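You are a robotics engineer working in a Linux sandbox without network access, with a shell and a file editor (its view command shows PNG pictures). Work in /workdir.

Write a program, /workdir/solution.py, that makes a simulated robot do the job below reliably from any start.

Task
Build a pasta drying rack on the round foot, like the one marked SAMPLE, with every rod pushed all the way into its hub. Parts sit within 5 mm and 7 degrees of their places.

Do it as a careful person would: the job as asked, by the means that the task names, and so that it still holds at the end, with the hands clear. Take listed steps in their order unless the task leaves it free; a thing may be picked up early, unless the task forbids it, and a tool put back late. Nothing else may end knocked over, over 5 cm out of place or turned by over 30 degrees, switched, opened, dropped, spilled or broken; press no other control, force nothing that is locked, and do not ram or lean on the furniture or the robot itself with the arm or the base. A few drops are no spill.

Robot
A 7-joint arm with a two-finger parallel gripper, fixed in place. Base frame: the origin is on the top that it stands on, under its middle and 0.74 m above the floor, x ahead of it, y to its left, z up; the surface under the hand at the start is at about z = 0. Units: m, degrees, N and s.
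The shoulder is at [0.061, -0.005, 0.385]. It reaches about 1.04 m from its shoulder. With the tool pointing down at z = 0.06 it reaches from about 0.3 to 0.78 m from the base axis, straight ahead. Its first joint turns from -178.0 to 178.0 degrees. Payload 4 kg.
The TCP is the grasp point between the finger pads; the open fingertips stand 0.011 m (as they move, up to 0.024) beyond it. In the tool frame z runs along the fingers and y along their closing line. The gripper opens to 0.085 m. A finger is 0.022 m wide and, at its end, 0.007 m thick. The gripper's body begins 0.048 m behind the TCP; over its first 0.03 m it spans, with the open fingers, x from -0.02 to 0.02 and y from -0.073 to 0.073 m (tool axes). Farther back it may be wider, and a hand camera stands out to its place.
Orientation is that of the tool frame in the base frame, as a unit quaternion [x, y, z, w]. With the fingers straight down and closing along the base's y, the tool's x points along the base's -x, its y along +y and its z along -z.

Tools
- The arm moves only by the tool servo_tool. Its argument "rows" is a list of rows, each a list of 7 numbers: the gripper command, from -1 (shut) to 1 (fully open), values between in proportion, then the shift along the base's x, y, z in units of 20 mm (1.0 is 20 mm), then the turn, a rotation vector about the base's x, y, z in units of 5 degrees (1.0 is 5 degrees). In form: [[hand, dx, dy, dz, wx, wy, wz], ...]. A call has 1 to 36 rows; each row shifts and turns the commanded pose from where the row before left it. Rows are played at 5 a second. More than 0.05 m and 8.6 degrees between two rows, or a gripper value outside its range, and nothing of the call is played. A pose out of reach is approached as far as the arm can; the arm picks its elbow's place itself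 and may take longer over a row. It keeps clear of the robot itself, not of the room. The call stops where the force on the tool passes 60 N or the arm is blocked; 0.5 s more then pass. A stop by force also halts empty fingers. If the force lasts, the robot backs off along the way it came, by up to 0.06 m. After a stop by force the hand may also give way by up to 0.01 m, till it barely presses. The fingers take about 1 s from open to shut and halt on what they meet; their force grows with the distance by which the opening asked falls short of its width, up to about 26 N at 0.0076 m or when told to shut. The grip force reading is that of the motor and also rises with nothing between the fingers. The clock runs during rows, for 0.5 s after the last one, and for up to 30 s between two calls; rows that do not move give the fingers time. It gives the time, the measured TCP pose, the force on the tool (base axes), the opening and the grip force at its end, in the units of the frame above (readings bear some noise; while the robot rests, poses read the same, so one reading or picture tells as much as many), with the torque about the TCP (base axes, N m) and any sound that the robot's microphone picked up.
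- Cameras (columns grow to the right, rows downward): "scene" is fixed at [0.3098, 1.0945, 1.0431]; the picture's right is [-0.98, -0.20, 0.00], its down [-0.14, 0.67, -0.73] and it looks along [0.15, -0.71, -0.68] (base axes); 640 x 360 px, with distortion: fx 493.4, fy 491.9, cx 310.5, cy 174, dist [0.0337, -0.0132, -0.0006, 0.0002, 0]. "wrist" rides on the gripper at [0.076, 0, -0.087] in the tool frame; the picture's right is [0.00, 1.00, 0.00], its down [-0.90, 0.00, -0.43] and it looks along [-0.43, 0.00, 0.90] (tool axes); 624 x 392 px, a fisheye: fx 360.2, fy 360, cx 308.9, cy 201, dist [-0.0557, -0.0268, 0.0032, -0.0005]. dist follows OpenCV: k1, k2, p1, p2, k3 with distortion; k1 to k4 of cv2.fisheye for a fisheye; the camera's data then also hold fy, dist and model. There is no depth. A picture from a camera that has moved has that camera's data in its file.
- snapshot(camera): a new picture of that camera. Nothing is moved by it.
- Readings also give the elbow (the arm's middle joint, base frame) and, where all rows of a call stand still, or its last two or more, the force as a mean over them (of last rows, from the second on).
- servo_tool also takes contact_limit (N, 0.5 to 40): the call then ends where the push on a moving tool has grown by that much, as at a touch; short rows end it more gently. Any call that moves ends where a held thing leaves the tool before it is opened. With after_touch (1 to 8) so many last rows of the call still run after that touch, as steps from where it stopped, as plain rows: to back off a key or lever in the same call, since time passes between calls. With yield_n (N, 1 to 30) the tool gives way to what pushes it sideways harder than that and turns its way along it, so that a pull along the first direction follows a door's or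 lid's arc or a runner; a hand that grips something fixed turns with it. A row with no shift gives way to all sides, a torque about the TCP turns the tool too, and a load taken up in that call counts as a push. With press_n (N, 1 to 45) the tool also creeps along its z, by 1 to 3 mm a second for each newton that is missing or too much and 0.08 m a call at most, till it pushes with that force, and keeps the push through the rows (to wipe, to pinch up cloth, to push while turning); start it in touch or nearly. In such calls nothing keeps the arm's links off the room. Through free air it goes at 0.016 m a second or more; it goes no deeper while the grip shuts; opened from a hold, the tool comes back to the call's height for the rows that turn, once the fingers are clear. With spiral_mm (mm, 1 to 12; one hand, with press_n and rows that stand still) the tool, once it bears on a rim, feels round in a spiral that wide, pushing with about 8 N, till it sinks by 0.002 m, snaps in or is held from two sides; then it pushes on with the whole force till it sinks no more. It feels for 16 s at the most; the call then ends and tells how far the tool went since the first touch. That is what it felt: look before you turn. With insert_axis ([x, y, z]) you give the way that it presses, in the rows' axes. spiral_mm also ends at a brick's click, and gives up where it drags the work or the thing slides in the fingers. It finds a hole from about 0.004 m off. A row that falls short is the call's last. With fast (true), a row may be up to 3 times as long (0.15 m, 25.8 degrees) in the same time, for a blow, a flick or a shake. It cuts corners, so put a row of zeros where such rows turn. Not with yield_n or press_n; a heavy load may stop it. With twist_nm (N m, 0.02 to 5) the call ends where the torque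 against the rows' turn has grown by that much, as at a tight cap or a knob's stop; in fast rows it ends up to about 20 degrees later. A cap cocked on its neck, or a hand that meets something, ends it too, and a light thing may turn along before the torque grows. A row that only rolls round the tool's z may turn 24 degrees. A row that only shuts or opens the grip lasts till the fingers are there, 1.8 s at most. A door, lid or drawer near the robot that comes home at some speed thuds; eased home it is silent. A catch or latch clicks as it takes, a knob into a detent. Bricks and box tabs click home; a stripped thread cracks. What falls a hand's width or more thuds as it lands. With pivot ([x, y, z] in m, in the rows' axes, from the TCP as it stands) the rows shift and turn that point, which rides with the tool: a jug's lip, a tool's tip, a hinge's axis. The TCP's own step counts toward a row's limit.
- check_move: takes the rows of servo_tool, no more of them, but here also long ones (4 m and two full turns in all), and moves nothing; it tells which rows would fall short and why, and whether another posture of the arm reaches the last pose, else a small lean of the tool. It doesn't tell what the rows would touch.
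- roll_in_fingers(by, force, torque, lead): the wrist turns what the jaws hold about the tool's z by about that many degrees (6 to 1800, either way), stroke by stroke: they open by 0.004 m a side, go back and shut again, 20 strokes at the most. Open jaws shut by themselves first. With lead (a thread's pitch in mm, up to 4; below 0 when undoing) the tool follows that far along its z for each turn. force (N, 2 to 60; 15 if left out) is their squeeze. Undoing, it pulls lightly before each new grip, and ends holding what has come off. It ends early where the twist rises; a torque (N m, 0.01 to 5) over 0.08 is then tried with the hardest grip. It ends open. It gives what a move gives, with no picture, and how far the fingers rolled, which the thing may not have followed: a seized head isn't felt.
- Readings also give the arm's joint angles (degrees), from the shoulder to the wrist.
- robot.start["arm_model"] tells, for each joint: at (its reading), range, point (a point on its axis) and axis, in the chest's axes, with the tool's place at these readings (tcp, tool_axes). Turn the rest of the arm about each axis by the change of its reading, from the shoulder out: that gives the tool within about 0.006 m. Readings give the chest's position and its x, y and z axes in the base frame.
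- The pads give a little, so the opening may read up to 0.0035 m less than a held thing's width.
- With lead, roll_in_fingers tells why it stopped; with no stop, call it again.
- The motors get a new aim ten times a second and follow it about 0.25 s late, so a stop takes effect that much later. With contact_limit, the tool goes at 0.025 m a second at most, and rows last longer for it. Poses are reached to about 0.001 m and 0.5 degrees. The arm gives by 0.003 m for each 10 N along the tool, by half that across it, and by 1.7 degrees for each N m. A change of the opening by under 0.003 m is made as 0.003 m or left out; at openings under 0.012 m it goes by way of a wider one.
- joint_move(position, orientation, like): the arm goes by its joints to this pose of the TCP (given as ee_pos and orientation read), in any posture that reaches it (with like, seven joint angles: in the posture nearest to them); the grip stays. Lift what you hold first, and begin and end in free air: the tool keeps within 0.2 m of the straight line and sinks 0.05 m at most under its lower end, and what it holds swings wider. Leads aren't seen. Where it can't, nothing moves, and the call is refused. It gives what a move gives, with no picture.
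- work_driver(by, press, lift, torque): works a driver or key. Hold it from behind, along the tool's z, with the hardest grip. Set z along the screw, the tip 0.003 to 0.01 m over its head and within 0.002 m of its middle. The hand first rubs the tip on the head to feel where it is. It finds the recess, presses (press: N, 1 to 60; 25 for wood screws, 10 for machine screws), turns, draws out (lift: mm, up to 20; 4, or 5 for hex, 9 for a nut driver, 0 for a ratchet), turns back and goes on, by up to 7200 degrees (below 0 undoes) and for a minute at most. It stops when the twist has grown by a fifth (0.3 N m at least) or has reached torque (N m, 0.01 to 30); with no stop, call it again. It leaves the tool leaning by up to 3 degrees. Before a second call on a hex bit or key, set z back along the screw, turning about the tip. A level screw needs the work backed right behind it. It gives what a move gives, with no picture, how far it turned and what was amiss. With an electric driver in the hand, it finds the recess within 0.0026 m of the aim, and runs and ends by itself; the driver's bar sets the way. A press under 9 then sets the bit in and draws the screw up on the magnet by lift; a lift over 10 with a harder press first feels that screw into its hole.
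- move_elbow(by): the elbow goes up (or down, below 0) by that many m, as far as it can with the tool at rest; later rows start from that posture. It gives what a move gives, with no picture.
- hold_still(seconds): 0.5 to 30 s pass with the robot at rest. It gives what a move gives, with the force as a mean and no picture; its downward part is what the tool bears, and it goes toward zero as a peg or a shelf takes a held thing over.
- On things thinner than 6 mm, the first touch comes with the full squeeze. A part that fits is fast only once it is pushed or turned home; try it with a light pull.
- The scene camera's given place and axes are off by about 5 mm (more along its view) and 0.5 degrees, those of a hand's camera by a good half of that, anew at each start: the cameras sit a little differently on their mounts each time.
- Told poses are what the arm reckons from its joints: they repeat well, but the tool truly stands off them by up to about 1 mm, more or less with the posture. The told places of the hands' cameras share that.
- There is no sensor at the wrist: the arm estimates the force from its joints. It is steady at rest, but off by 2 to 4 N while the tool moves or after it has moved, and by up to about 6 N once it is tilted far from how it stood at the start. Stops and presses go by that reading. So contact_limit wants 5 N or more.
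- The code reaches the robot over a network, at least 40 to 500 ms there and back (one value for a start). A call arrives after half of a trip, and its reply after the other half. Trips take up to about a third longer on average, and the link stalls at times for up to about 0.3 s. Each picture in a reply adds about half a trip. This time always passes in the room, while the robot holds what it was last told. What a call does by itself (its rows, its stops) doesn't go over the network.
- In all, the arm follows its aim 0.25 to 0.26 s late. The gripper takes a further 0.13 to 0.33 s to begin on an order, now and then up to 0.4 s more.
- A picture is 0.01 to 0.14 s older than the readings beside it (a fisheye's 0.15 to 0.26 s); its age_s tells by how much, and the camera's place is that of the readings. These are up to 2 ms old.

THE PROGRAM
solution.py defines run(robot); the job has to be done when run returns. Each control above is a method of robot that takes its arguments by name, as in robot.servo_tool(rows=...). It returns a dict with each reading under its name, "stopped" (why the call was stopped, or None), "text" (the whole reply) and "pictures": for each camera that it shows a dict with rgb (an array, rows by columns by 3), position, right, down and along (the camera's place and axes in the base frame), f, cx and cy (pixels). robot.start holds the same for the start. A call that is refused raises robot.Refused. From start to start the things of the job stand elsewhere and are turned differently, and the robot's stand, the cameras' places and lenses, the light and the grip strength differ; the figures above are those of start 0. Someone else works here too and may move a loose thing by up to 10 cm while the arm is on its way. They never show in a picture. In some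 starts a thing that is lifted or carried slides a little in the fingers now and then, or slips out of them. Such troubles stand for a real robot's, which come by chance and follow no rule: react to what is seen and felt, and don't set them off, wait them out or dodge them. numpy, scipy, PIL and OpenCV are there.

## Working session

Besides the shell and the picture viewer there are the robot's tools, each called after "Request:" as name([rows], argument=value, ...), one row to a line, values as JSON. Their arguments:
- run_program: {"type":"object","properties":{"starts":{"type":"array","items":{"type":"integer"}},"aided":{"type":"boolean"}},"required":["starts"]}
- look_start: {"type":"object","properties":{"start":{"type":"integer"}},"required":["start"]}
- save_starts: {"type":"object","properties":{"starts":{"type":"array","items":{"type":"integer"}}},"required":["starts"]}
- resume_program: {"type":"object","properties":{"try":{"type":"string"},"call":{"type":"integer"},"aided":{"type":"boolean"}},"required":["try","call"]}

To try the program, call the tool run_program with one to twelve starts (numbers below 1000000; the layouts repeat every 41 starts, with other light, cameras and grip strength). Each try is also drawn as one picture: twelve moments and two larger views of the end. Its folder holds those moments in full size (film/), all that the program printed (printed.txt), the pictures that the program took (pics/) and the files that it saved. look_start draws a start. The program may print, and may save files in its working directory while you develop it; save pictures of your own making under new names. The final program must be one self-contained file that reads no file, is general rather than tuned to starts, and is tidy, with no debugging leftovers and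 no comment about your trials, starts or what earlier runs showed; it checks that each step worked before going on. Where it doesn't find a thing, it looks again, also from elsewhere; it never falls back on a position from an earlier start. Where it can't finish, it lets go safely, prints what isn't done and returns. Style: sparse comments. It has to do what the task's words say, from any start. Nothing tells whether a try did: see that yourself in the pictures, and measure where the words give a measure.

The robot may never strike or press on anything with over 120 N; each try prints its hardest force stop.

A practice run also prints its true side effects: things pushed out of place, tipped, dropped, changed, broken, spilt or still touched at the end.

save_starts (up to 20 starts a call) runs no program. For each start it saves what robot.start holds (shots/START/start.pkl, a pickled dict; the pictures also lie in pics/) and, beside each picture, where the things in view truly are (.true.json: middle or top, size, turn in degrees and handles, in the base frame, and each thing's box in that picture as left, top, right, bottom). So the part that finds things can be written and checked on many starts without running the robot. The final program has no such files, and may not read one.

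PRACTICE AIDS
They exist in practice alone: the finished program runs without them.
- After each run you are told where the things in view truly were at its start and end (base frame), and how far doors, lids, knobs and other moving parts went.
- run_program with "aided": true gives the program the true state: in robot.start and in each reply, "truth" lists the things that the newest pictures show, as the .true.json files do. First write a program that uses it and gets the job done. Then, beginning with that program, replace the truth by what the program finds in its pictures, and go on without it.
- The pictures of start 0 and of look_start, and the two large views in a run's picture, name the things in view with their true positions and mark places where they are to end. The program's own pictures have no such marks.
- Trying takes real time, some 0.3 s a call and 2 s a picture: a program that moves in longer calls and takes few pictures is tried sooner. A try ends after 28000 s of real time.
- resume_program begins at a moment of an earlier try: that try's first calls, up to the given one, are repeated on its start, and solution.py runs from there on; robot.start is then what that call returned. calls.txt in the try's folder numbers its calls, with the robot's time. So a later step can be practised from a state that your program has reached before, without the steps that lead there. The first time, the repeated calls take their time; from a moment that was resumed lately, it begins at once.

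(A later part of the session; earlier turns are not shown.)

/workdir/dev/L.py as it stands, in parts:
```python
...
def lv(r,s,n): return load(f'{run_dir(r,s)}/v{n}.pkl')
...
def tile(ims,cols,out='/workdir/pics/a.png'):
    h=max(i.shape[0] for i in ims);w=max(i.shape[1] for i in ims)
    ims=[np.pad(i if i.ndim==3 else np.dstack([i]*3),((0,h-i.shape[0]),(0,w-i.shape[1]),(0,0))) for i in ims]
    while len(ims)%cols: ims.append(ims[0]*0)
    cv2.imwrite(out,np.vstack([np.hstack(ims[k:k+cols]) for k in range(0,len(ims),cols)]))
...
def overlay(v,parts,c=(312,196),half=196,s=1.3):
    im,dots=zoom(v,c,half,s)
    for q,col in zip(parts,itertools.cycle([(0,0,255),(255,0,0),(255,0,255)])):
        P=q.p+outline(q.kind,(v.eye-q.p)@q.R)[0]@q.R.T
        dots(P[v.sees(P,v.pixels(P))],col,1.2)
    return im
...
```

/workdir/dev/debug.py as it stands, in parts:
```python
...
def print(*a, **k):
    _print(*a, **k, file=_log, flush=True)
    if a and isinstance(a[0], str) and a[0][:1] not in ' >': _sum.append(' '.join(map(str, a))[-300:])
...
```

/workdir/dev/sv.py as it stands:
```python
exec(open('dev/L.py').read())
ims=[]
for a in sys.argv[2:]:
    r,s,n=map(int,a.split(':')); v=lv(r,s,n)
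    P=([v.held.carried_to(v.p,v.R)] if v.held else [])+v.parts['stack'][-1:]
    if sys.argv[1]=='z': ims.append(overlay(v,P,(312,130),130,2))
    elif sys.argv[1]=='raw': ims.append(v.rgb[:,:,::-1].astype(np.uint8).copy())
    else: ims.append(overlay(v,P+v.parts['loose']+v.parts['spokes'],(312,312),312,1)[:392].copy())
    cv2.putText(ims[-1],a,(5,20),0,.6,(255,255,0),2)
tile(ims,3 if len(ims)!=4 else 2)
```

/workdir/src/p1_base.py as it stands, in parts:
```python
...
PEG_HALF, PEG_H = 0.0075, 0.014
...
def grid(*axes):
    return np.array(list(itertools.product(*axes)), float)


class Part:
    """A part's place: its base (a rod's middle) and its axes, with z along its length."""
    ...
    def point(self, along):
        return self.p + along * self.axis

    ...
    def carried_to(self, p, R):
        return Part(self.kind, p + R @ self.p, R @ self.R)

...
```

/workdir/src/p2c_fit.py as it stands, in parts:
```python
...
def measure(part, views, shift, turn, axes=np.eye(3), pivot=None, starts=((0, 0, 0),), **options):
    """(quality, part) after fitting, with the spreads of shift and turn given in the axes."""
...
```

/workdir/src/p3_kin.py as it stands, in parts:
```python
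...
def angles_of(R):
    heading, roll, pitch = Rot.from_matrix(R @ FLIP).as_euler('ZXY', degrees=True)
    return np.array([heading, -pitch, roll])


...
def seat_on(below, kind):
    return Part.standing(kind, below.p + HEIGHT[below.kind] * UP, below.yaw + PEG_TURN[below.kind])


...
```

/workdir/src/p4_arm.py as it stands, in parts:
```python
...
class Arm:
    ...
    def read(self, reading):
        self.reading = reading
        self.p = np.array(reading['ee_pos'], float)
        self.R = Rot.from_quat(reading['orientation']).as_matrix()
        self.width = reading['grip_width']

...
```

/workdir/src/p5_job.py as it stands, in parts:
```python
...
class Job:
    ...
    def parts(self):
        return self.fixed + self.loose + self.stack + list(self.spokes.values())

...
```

View /workdir/pics/a.png

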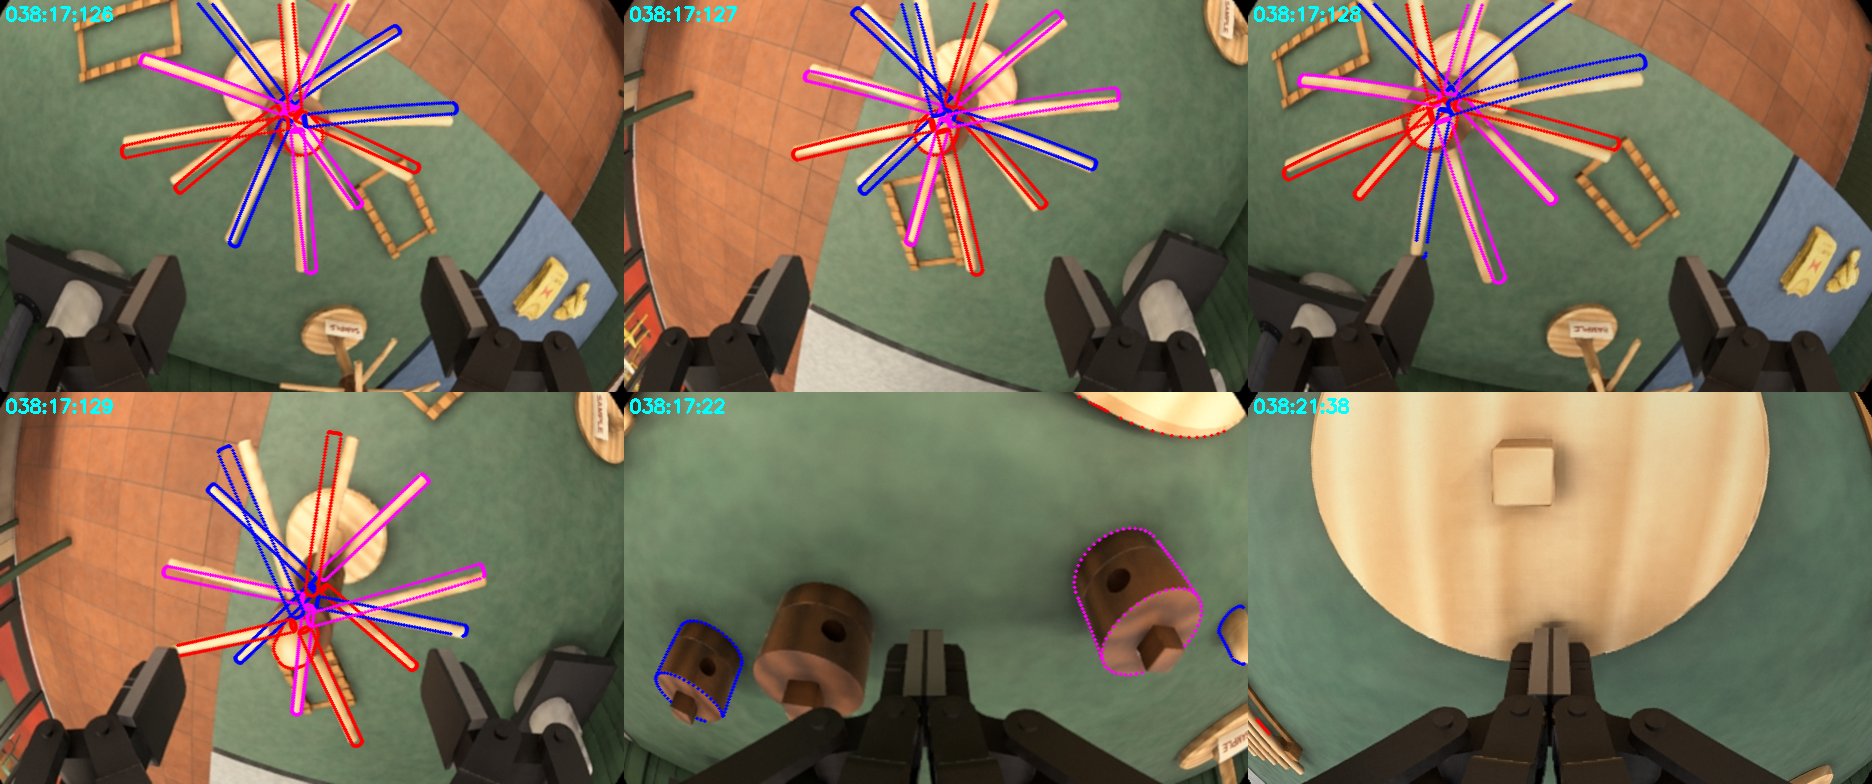

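```bash
cd /workdir && cat > dev/t5.py <<'E'
exec(open('dev/L.py').read())
ims=[]
for r,s,n in ((38,17,123),(38,17,124),(38,17,125)):
    v=lv(r,s,n); seat=seat_on(v.parts['stack'][-1],'knob')
    starts = [(0, 0, z) for z in (0, 0.007, PEG_H)] + [(x, y, PEG_H) for x, y in grid(*[[-0.004, 0.004]] * 2)]
    for p in ([.5453,-.2463,seat.p[2]],seat.p):
      for sp in (0.001,0.002,0.003):
        q,f=measure(Part('knob',np.array(p)),[v],[sp,sp,.004],[0,0,0],starts=starts); print(n,sp,q,f.p)
    ims.append(overlay(v,[f],f.middle,65,4))
tile(ims,3)
E
python dev/t5.py; grep -nE "^>|^Set|play False None" runs/038_start23/log.txt | cut -c1-200 | tail -50
```

```text
123 0.001 1.0 [ 0.5455 -0.2459  0.3141]
123 0.002 1.0 [ 0.5458 -0.2459  0.3144]
123 0.003 1.0 [ 0.5458 -0.2459  0.3145]
123 0.001 1.0 [ 0.5468 -0.2465  0.3168]
123 0.002 1.0 [ 0.5463 -0.2462  0.3156]
123 0.003 1.0 [ 0.5461 -0.2461  0.3152]
124 0.001 0.6666666666666666 [ 0.5454 -0.2463  0.3149]
124 0.002 0.9523809523809523 [ 0.5466 -0.2464  0.3171]
124 0.003 0.9523809523809523 [ 0.5467 -0.2465  0.3173]
124 0.001 0.9523809523809523 [ 0.5469 -0.2466  0.3176]
124 0.002 0.9523809523809523 [ 0.5468 -0.2465  0.3174]
124 0.003 0.9523809523809523 [ 0.5468 -0.2465  0.3174]
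125 0.001 0.640625 [ 0.5459 -0.2465  0.3099]
125 0.002 1.0 [ 0.5477 -0.247   0.3128]
125 0.003 1.0 [ 0.5477 -0.247   0.313 ]
125 0.001 1.0 [ 0.5477 -0.247   0.3128]
125 0.002 1.0 [ 0.5478 -0.247   0.313 ]
125 0.003 1.0 [ 0.5478 -0.247   0.3131]
232:> straighten t=697
235:> add_rod [3,0] t=704
246:Setback: the rod slid in the fingers.
247:> recover t=730
248:> put_away t=730
255:> check_rack t=751
261:> add_rod [3,0] t=762
282:> add_rod [3,2] t=821
310:> push_in [3,2] t=904
314:> add_rod [3,1] t=932
332:> add_rod [3,3] t=979
350:> add_part hub t=1028
351:> shift hub[396.4 350.4  27.2]y47.5 [0.415 0.3   0.   ] t=1028
378:> straighten t=1114
381:> add_rod [4,0] t=1120
402:> add_rod [4,2] t=1178
420:> add_rod [4,1] t=1229
430:Setback: the rod slid in the fingers.
431:> recover t=1255
432:> put_away t=1255
438:> check_rack t=1273
450:> add_rod [4,1] t=1284
465:> draw_out hub[ 439.2 -246.8  266.5]y140.1 f t=1326
474:> draw_out hub[ 439.2 -246.7  266.5]y140.1 f t=1349
483:> draw_out hub[ 440.5 -245.3  266.5]y140.1 f t=1371
490:Setback: the rack is not where it was.
491:> recover t=1385
492:> put_away t=1385
497:> check_rack t=1402
515:> push_in [2,2] t=1447
519:Setback: a rod did not go all the way in.
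520:> recover t=1478
521:> check_rack t=1481
533:> add_rod [4,1] t=1491
552:> add_rod [4,3] t=1542
573:> add_part knob t=1604
590:> straighten t=1661
593:> press_down knob[ 440.3 -247.1  313.6]y0.0 t=1669
594:    play False None miss [ 1.7 -2.  20.4] pose [-135.9    0.     0. ] F [-0.8, 0.1, 32.2] [-18.2, 21.5, 22.1, 86.8, -8.7, 72.5, -94.6]
596:> check_rack t=1686
610:> align [2,1] 0.0015 t=1698
611:> align [3,0] 0.0015 t=1712
612:> align [3,2] 0.0015 t=1726
613:> align [3,1] 0.0015 t=1744
614:> align [3,3] 0.0015 t=1758
615:> align [4,0] 0.0015 t=1772
616:> align [4,2] 0.0015 t=1785
617:> align [4,1] 0.0015 t=1796
618:> align [4,3] 0.0015 t=1810
619:> check_rack t=1828
```

View /workdir/pics/a.png

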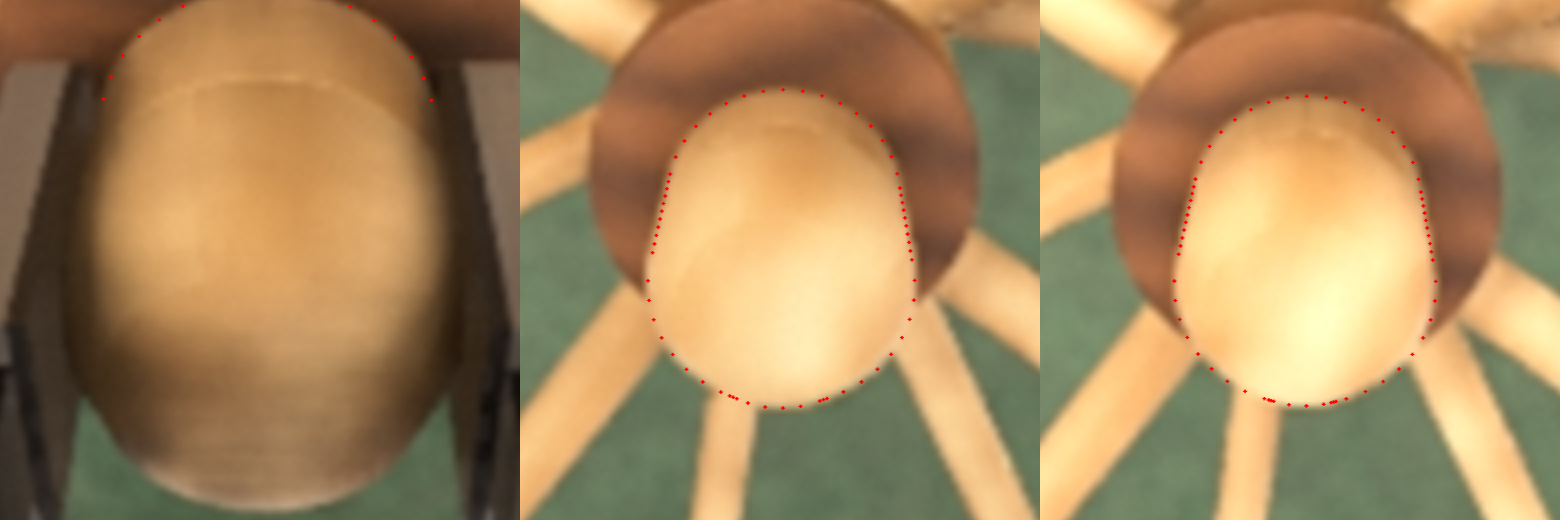

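```bash
cd /workdir && sed -n '282,313p;450,552p' runs/038_start23/log.txt | grep -v elbow | sed -E 's/\(array\(.*\), np.float64//; s/ q=\[.*\] rod/ rod/' | cut -c1-150
```

```text
> add_rod [3,2] t=821
      m [v106] q0.95 rod[ 336.6 -496.1   18. ]y10.5 d[-0.5 -0.7 -0. ] tilt 0.2
    play True None miss [ 0.3 -0.5 -0.6] pose [-169.5    7.5    0. ] F [2.1, 0.2, 0.7] 
  pick rod[ 336.6 -496.1   18. ]y10.5 f -> None w=0.0115 pose=[   0.319   -0.499    0.032 -169.457    7.5      0.   ] rod[-19.6   0.   11. ]y-0.2 ax[ 
      m [v107] q0.98 rod[ 339.9 -495.6   93.4]y-169.4 d[ 0.  -0.1  0.8] tilt 0.5
      m [v107] q0.98 rod[ 339.9 -495.6   92.6]y-169.4 d[-0.  -0.1  0. ] tilt 0.0
  feel v107 -> True rod[-19.6  -0.1  11. ]y-0.2 ax[ 0.991 -0.003  0.133] lp=7.6
      m [v108] q1.00 rod[ 461.1 -309.1  307.5]y110.2 d[-0.   0.2  0.9] tilt 0.3
      m [v108] q1.00 rod[ 461.  -309.2  306.6]y110.1 d[-0.2  0.1  0. ] tilt 0.2
  feel v108 -> True rod[-19.4  -0.2  11. ]y-0.0 ax[ 0.991 -0.     0.133] lp=7.6
      m [v108] q0.90 hub[ 438.7 -247.7  220.5]y110.2 d[ 0.3  0.2 -0. ] tilt 0.0
      m [v109] q1.00 hub[ 438.7 -247.2  220.5]y110.2 d[-0.   0.4  0. ] tilt 0.0
  tip_gap hub[ 438.7 -247.7  220.5]y110.2 -> 0.0136 
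      m [v110] q0.83 hub[ 435.4 -238.4  220.5]y110.2 d[-3.3  9.3  0. ] tilt 0.0
  tip_gap hub[ 438.7 -247.7  220.5]y110.2 -> 0.0080 
      m [v111] q0.84 hub[ 435.7 -238.1  220.5]y110.2 d[-3.   9.6  0. ] tilt 0.0
  tip_gap hub[ 438.7 -247.7  220.5]y110.2 -> 0.0080 
      m [v112] q0.84 hub[ 435.  -238.6  220.5]y110.2 d[-3.7  9.1  0. ] tilt 0.0
  tip_gap hub[ 438.7 -247.7  220.5]y110.2 -> 0.0079 
      m [v113] q0.77 hub[ 434.1 -238.8  220.5]y110.2 d[-4.6  8.9 -0. ] tilt 0.0
  tip_gap hub[ 438.7 -247.7  220.5]y110.2 -> 0.0076 
  let_go -> rod[ 471.5 -336.7  247.3]y110.3 pose=[  0.483  -0.325   0.329 110.5     9.161   9.997] q=[-42.3, 45.7, -15.1, 54.9, 12.6, 94.2, 139.4]
      m [v114] q0.84 hub[ 439.  -247.1  220.5]y110.2 d[ 0.3  0.6 -0. ] tilt 0.0
    fit_spoke rod[ 469.5 -329.6  249.5]y110.2 [] -> [0.0000,rod[ 469.5 -329.6  246.3]y110.2] (-0.1))
      m [v115,v116] q0.84 hub[ 439.  -247.5  220.5]y110.2 d[-0.1 -0.4 -0. ] tilt 0.0
    fit_spoke rod[ 469.4 -330.   249.5]y110.2 [v115,v116] -> [0.6458,rod[ 471.  -337.1  243.9]y109.6] (7.2))
> push_in [3,2] t=904
    fit_spoke rod[ 469.4 -330.   249.5]y110.2 [] -> [0.0000,rod[ 469.4 -330.   246.3]y110.2] (-0.1))
      m [v117,v118] q0.85 hub[ 439.3 -247.6  220.5]y110.2 d[ 0.3 -0.1 -0. ] tilt 0.0
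    fit_spoke rod[ 469.8 -330.1  249.5]y110.2 [v117,v118] -> [0.6875,rod[ 469.5 -329.9  246.4]y110.1] (-0.3))
> add_rod [4,1] t=1284
      m [v160] q0.91 rod[ 337.2 -494.6   18. ]y10.4 d[ 0.6  1.5 -0. ] tilt 0.2
    play True None miss [ 0.2  0.3 -0.1] pose [-169.6    7.5    0. ] F [2.3, -0.7, 0.6] 
  pick rod[ 337.2 -494.6   18. ]y10.4 f -> None w=0.0115 pose=[   0.319   -0.498    0.032 -169.611    7.5      0.   ] rod[-19.6   0.   11.8]y-0.1 ax[ 
      m [v161] q0.98 rod[ 339.6 -493.9   93.6]y-169.8 d[-0.5 -0.3  0.5] tilt 0.5
      m [v161] q0.98 rod[ 339.6 -493.9   93.2]y-169.8 d[-0.5 -0.3  0.1] tilt 0.1
  feel v161 -> True rod[-20.5  -0.2  11.6]y0.0 ax[0.992 0.001 0.128] lp=7.4
      m [v162] q0.80 rod[ 397.  -297.   354.4]y50.1 d[ 0.5  0.7 -0.2] tilt 1.8
      m [v162] q0.90 rod[ 397.  -297.2  354.6]y50.1 d[0.4 0.6 0.1] tilt 0.1
  feel v162 -> True rod[-19.8  -0.3  11.6]y0.1 ax[0.992 0.002 0.128] lp=7.4
      m [v162] q0.92 hub[ 439.2 -246.8  266.5]y140.1 d[ 0.1 -0.2  0. ] tilt 0.0
      m [v163] q0.79 hub[ 444.  -242.1  266.5]y140.1 d[4.7 4.7 0. ] tilt 0.0
  tip_gap hub[ 439.2 -246.8  266.5]y140.1 -> 0.0201 
> draw_out hub[ 439.2 -246.8  266.5]y140.1 f t=1326
      m [v164] q0.80 hub[ 439.4 -246.4  266.5]y140.1 d[ 0.2  0.4 -0. ] tilt 0.0
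  tip_gap hub[ 439.2 -246.8  266.5]y140.1 0.6000 -> 0.0261 
      m [v165] q0.85 rod[ 397.1 -296.9  354.6]y50.5 d[-0.1  0.1  0.5] tilt 0.7
      m [v165] q0.87 rod[ 397.1 -297.   354.1]y50.4 d[-0.1  0.  -0. ] tilt 0.1
  feel v165 -> True rod[-19.8  -0.4  11.6]y0.2 ax[0.992 0.004 0.128] lp=7.3
      m [v165] q0.90 hub[ 439.2 -246.7  266.5]y140.1 d[0.  0.1 0. ] tilt 0.0
      m [v166] q0.96 hub[ 444.6 -240.1  266.5]y140.1 d[ 5.4  6.6 -0. ] tilt 0.0
  tip_gap hub[ 439.2 -246.7  266.5]y140.1 -> 0.0208 
> draw_out hub[ 439.2 -246.7  266.5]y140.1 f t=1349
      m [v167] q0.85 hub[ 441.1 -245.   266.5]y140.1 d[ 1.8  1.7 -0. ] tilt 0.0
  tip_gap hub[ 439.2 -246.7  266.5]y140.1 0.6000 -> 0.0277 
      m [v168] q0.82 rod[ 396.8 -297.2  353.6]y49.9 d[-0.1 -0.   0.2] tilt 0.2
      m [v168] q0.82 rod[ 396.8 -297.2  353.4]y49.9 d[-0.1  0.  -0. ] tilt 0.1
  feel v168 -> True rod[-19.8  -0.4  11.6]y0.3 ax[0.992 0.005 0.128] lp=7.3
      m [v168] q0.90 hub[ 440.5 -245.3  266.5]y140.1 d[1.2 1.4 0. ] tilt 0.0
      m [v169] q0.96 hub[ 445.8 -239.5  266.5]y140.1 d[ 5.4  5.8 -0. ] tilt 0.0
  tip_gap hub[ 440.5 -245.3  266.5]y140.1 -> 0.0209 
> draw_out hub[ 440.5 -245.3  266.5]y140.1 f t=1371
      m [v170] q0.54 hub[ 445.5 -243.8  266.5]y140.1 d[ 5.   1.5 -0. ] tilt 0.0
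  tip_gap hub[ 440.5 -245.3  266.5]y140.1 0.6000 -> inf 
      m [v171] q0.73 rod[ 398.5 -295.6  353. ]y50.4 d[ 0.1  0.3 -0.4] tilt 2.0
      m [v171] q0.82 rod[ 398.4 -295.7  353.5]y50.3 d[0.1 0.2 0. ] tilt 0.0
  feel v171 -> True rod[-19.7  -0.5  11.6]y0.3 ax[0.992 0.005 0.128] lp=7.3
      m [v171] q0.24 hub[ 440.5 -245.3  266.5]y140.1 d[0.1 0.  0. ] tilt 0.0
Setback: the rack is not where it was.
> recover t=1385
> put_away t=1385
      m [v173] q0.88 rod[ 343.5 -527.4   77.3]y10.1 d[ 0.3  0.1 -2.3] tilt 3.3
  feel v173 -> True rod[-19.6  -0.5  13.9]y0.2 ax[0.997 0.004 0.071] lp=4.1
    play True None miss [0.5 0.2 1.9] pose [10.2  4.1  0. ] F [1.6, 0.2, 4.1] 
  let_go -> rod[ 343.5 -527.4   20.1]y9.9 pose=[ 0.357 -0.526  0.103 10.241  4.075  0.   ] q=[-69.8, 58.5, -14.4, 71.9, 10.8, 49.7, 65.5]
> check_rack t=1402
      m [v174,v175] q0.81 hub[ 445.7 -239.4  266.5]y140.1 d[ 5.3  5.9 -0. ] tilt 0.0
    fit_spoke rod[ 460.3 -152.8  203.5]y-99.7 [v174,v175] -> [0.7143,rod[ 456.4 -159.4  201.4]y-97.1] (-7.1))
    fit_spoke rod[ 430.7 -326.3  203.5]y80.3 [v174,v175] -> [1.0000,rod[ 428.7 -333.5  197.8]y79.7] (7.4))
      m [v176,v177] q0.80 hub[ 446.  -239.4  266.5]y140.1 d[ 0.3 -0.  -0. ] tilt 0.0
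    fit_spoke rod[ 431.  -326.4  203.5]y80.3 [v176,v177] -> [0.8776,rod[ 429.9 -330.1  199.3]y79.9] (3.9))
    fit_spoke rod[ 359.1 -224.8  203.5]y-9.7 [v174,v175] -> [1.0000,rod[ 354.3 -224.9  199. ]y-9.0] (4.7))
      m [v178,v179] q0.77 hub[ 446.1 -240.4  266.5]y140.1 d[ 0.1 -1.  -0. ] tilt 0.0
    fit_spoke rod[ 359.2 -225.8  203.5]y-9.7 [v178,v179] -> [1.0000,rod[ 355.6 -225.9  199.4]y-9.1] (3.5))
    fit_spoke rod[ 532.7 -255.4  203.5]y170.3 [v174,v175] -> [0.9362,rod[ 527.9 -253.3  201.1]y171.5] (-5.1))
    fit_spoke rod[ 415.2 -157.6  249.5]y-69.8 [v174,v175] -> [0.8125,rod[ 416.7 -159.9  246.8]y-70.3] (-2.7))
    fit_spoke rod[ 476.1 -322.7  249.5]y110.2 [v174,v175] -> [1.0000,rod[ 473.2 -326.3  245.7]y107.1] (2.4))
    fit_spoke rod[ 363.1 -270.6  249.5]y20.2 [v174,v175] -> [1.0000,rod[ 357.3 -271.3  244.7]y19.3] (5.6))
      m [v180,v181] q0.72 hub[ 446.6 -239.4  266.5]y140.1 d[ 0.5  1.  -0. ] tilt 0.0
    fit_spoke rod[ 363.5 -269.6  249.5]y20.2 [v180,v181] -> [0.7551,rod[ 359.4 -270.1  245.2]y19.5] (4.1))
    fit_spoke rod[ 528.7 -208.7  249.5]y-159.8 [v174,v175] -> [0.5714,rod[ 522.5 -212.3  247.4]y-160.9] (-7.0))
    fit_spoke rod[ 379.1 -183.   295.5]y-39.9 [v174,v175] -> [0.8542,rod[ 380.5 -180.8  292.2]y-42.0] (0.3))
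    fit_spoke rod[ 514.2 -295.8  295.5]y140.1 [v174,v175] -> [1.0000,rod[ 513.8 -295.2  292.4]y140.3] (-0.7))
> push_in [2,2] t=1447
    fit_spoke rod[ 431.6 -326.3  203.5]y80.3 [] -> [0.0000,rod[ 431.6 -326.3  200.3]y80.3] (-0.1))
      m [v182,v183] q0.40 hub[ 440.8 -243.5  266.5]y140.1 d[-5.8 -4.1 -0. ] tilt 0.0
    fit_spoke rod[ 431.6 -326.3  203.5]y80.3 [v182,v183] -> [0.7660,rod[ 427.7 -333.9  197.4]y78.4] (8.1))
Setback: a rod did not go all the way in.
> recover t=1478
> check_rack t=1481
      m [v185,v186] q0.80 hub[ 439.7 -245.8  266.5]y140.1 d[-7.  -6.4 -0. ] tilt 0.0
    fit_spoke rod[ 454.3 -159.3  203.5]y-99.7 [v185,v186] -> [0.8367,rod[ 451.9 -159.8  200.5]y-97.8] (-0.9))
    fit_spoke rod[ 424.6 -332.8  203.5]y80.3 [v185,v186] -> [0.9792,rod[ 425.3 -332.8  200.3]y80.9] (-0.1))
    fit_spoke rod[ 352.7 -231.2  203.5]y-9.7 [v185,v186] -> [1.0000,rod[ 352.9 -230.6  200.3]y-10.2] (-0.1))
    fit_spoke rod[ 526.2 -260.9  203.5]y170.3 [v185,v186] -> [0.8936,rod[ 526.  -257.8  200.4]y172.8] (-0.7))
    fit_spoke rod[ 408.7 -163.   249.5]y-69.8 [v185,v186] -> [0.9375,rod[ 410.5 -163.7  246.6]y-71.0] (-1.3))
    fit_spoke rod[ 469.6 -328.1  249.5]y110.2 [v185,v186] -> [1.0000,rod[ 467.4 -329.9  246.1]y108.1] (0.9))
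    fit_spoke rod[ 356.6 -276.   249.5]y20.2 [v185,v186] -> [1.0000,rod[ 356.1 -274.5  246.3]y18.9] (-0.1))
    fit_spoke rod[ 521.7 -215.1  249.5]y-159.8 [v185,v186] -> [0.7708,rod[ 521.4 -215.1  246.4]y-159.6] (-0.3))
    fit_spoke rod[ 372.1 -189.4  295.5]y-39.9 [v185,v186] -> [0.9167,rod[ 373.8 -187.6  292.3]y-41.9] (-0.1))
    fit_spoke rod[ 507.2 -302.2  295.5]y140.1 [v185,v186] -> [1.0000,rod[ 507.4 -301.8  292.3]y140.5] (-0.1))
> add_rod [4,1] t=1491
      m [v187] q0.96 rod[395.9 168.   18. ]y1.8 d[-5.9  2.1  0. ] tilt 1.2
    play True None miss [-0.4 -0.4 -0.7] pose [ 1.8 -7.5  0. ] F [1.7, -1.6, -0.3] 
  pick rod[395.9 168.   18. ]y1.8 f -> None w=0.0115 pose=[ 0.418  0.169  0.032  1.802 -7.5    0.   ] rod[-19.6   0.   16.1]y0.0 ax[ 0.992  0.001 -0.1
      m [v188] q0.98 rod[398.7 168.6  93.4]y1.8 d[-0.4  0.2 -0.1] tilt 1.2
      m [v188] q0.92 rod[399.2 168.6  93.5]y1.9 d[0.1 0.2 0. ] tilt 0.1
  feel v188 -> True rod[-19.4  -0.2  16.1]y-0.1 ax[ 0.992 -0.001 -0.129] lp=-7.4
      m [v189] q0.98 rod[ 396.8 -296.9  352.8]y49.9 d[-0.3 -0.4 -0.3] tilt 0.8
      m [v189] q1.00 rod[ 397.1 -296.6  353.1]y49.9 d[ 0. -0.  0.] tilt 0.1
  feel v189 -> True rod[-19.4  -0.2  16. ]y0.0 ax[ 0.992  0.    -0.128] lp=-7.3
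      m [v189] q0.82 hub[ 440.  -245.8  266.5]y140.1 d[ 0.3  0.  -0. ] tilt 0.0
      m [v190] q1.00 hub[ 439.9 -245.9  266.5]y140.1 d[-0.1 -0.1 -0. ] tilt 0.0
  tip_gap hub[ 440.  -245.8  266.5]y140.1 -> 0.0130 
      m [v191] q1.00 hub[ 441.2 -243.9  266.5]y140.1 d[ 1.2  1.9 -0. ] tilt 0.0
  tip_gap hub[ 440.  -245.8  266.5]y140.1 -> 0.0003 
  let_go -> rod[ 383.8 -313.   293.5]y50.1 pose=[ 0.402 -0.292  0.377 50.16  -5.838 -0.001] q=[-48.8, 22.1, -18.1, 85.9, 13.2, 74.3, 78.3]
      m [v192] q0.98 hub[ 439.9 -246.   266.5]y140.1 d[-0.1 -0.1  0. ] tilt 0.0
    fit_spoke rod[ 383.5 -313.5  295.5]y50.1 [v192] -> [1.0000,rod[ 383.3 -313.3  292.3]y49.9] (-0.1))
> add_rod [4,3] t=1542
```

```bash
cd /workdir && python dev/sv.py z 038:23:162 038:23:163 038:23:164 038:23:166 038:23:167 038:23:170 038:23:171 038:23:189 038:23:190; python - <<'E'
exec(open('dev/L.py').read())
for n in (162,163,164,189,190):
    v=lv(38,23,n); print(n,angles_of(v.R),v.p,v.held.carried_to(v.p,v.R).point(.08),v.d['q'])
E
```

```text
162 [50.2126  7.4736  0.124 ] [ 0.4088 -0.2835  0.3687] [ 0.4478 -0.2363  0.3547] [-67.1, 25.1, -34.1, 86.6, 6.6, 71.7, 83.8]
163 [50.1976  7.4471  0.0976] [ 0.3859 -0.3108  0.3099] [ 0.4254 -0.2632  0.2959] [-70.0, 28.8, -31.9, 92.5, 8.1, 63.0, 87.8]
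164 [50.2044  7.465   0.1082] [ 0.3778 -0.32    0.3099] [ 0.4173 -0.2724  0.296 ] [-71.3, 29.0, -31.6, 92.1, 8.1, 63.3, 89.4]
189 [49.9227 -7.7058  0.3196] [ 0.4111 -0.2804  0.3664] [ 0.4485 -0.2353  0.3526] [-46.4, 23.1, -18.9, 86.8, 15.4, 73.5, 74.1]
190 [50.4647 -7.249   0.1606] [ 0.3888 -0.3071  0.3088] [ 0.426  -0.2617  0.2955] [-50.0, 25.7, -17.1, 94.0, 16.4, 63.0, 77.2]
```

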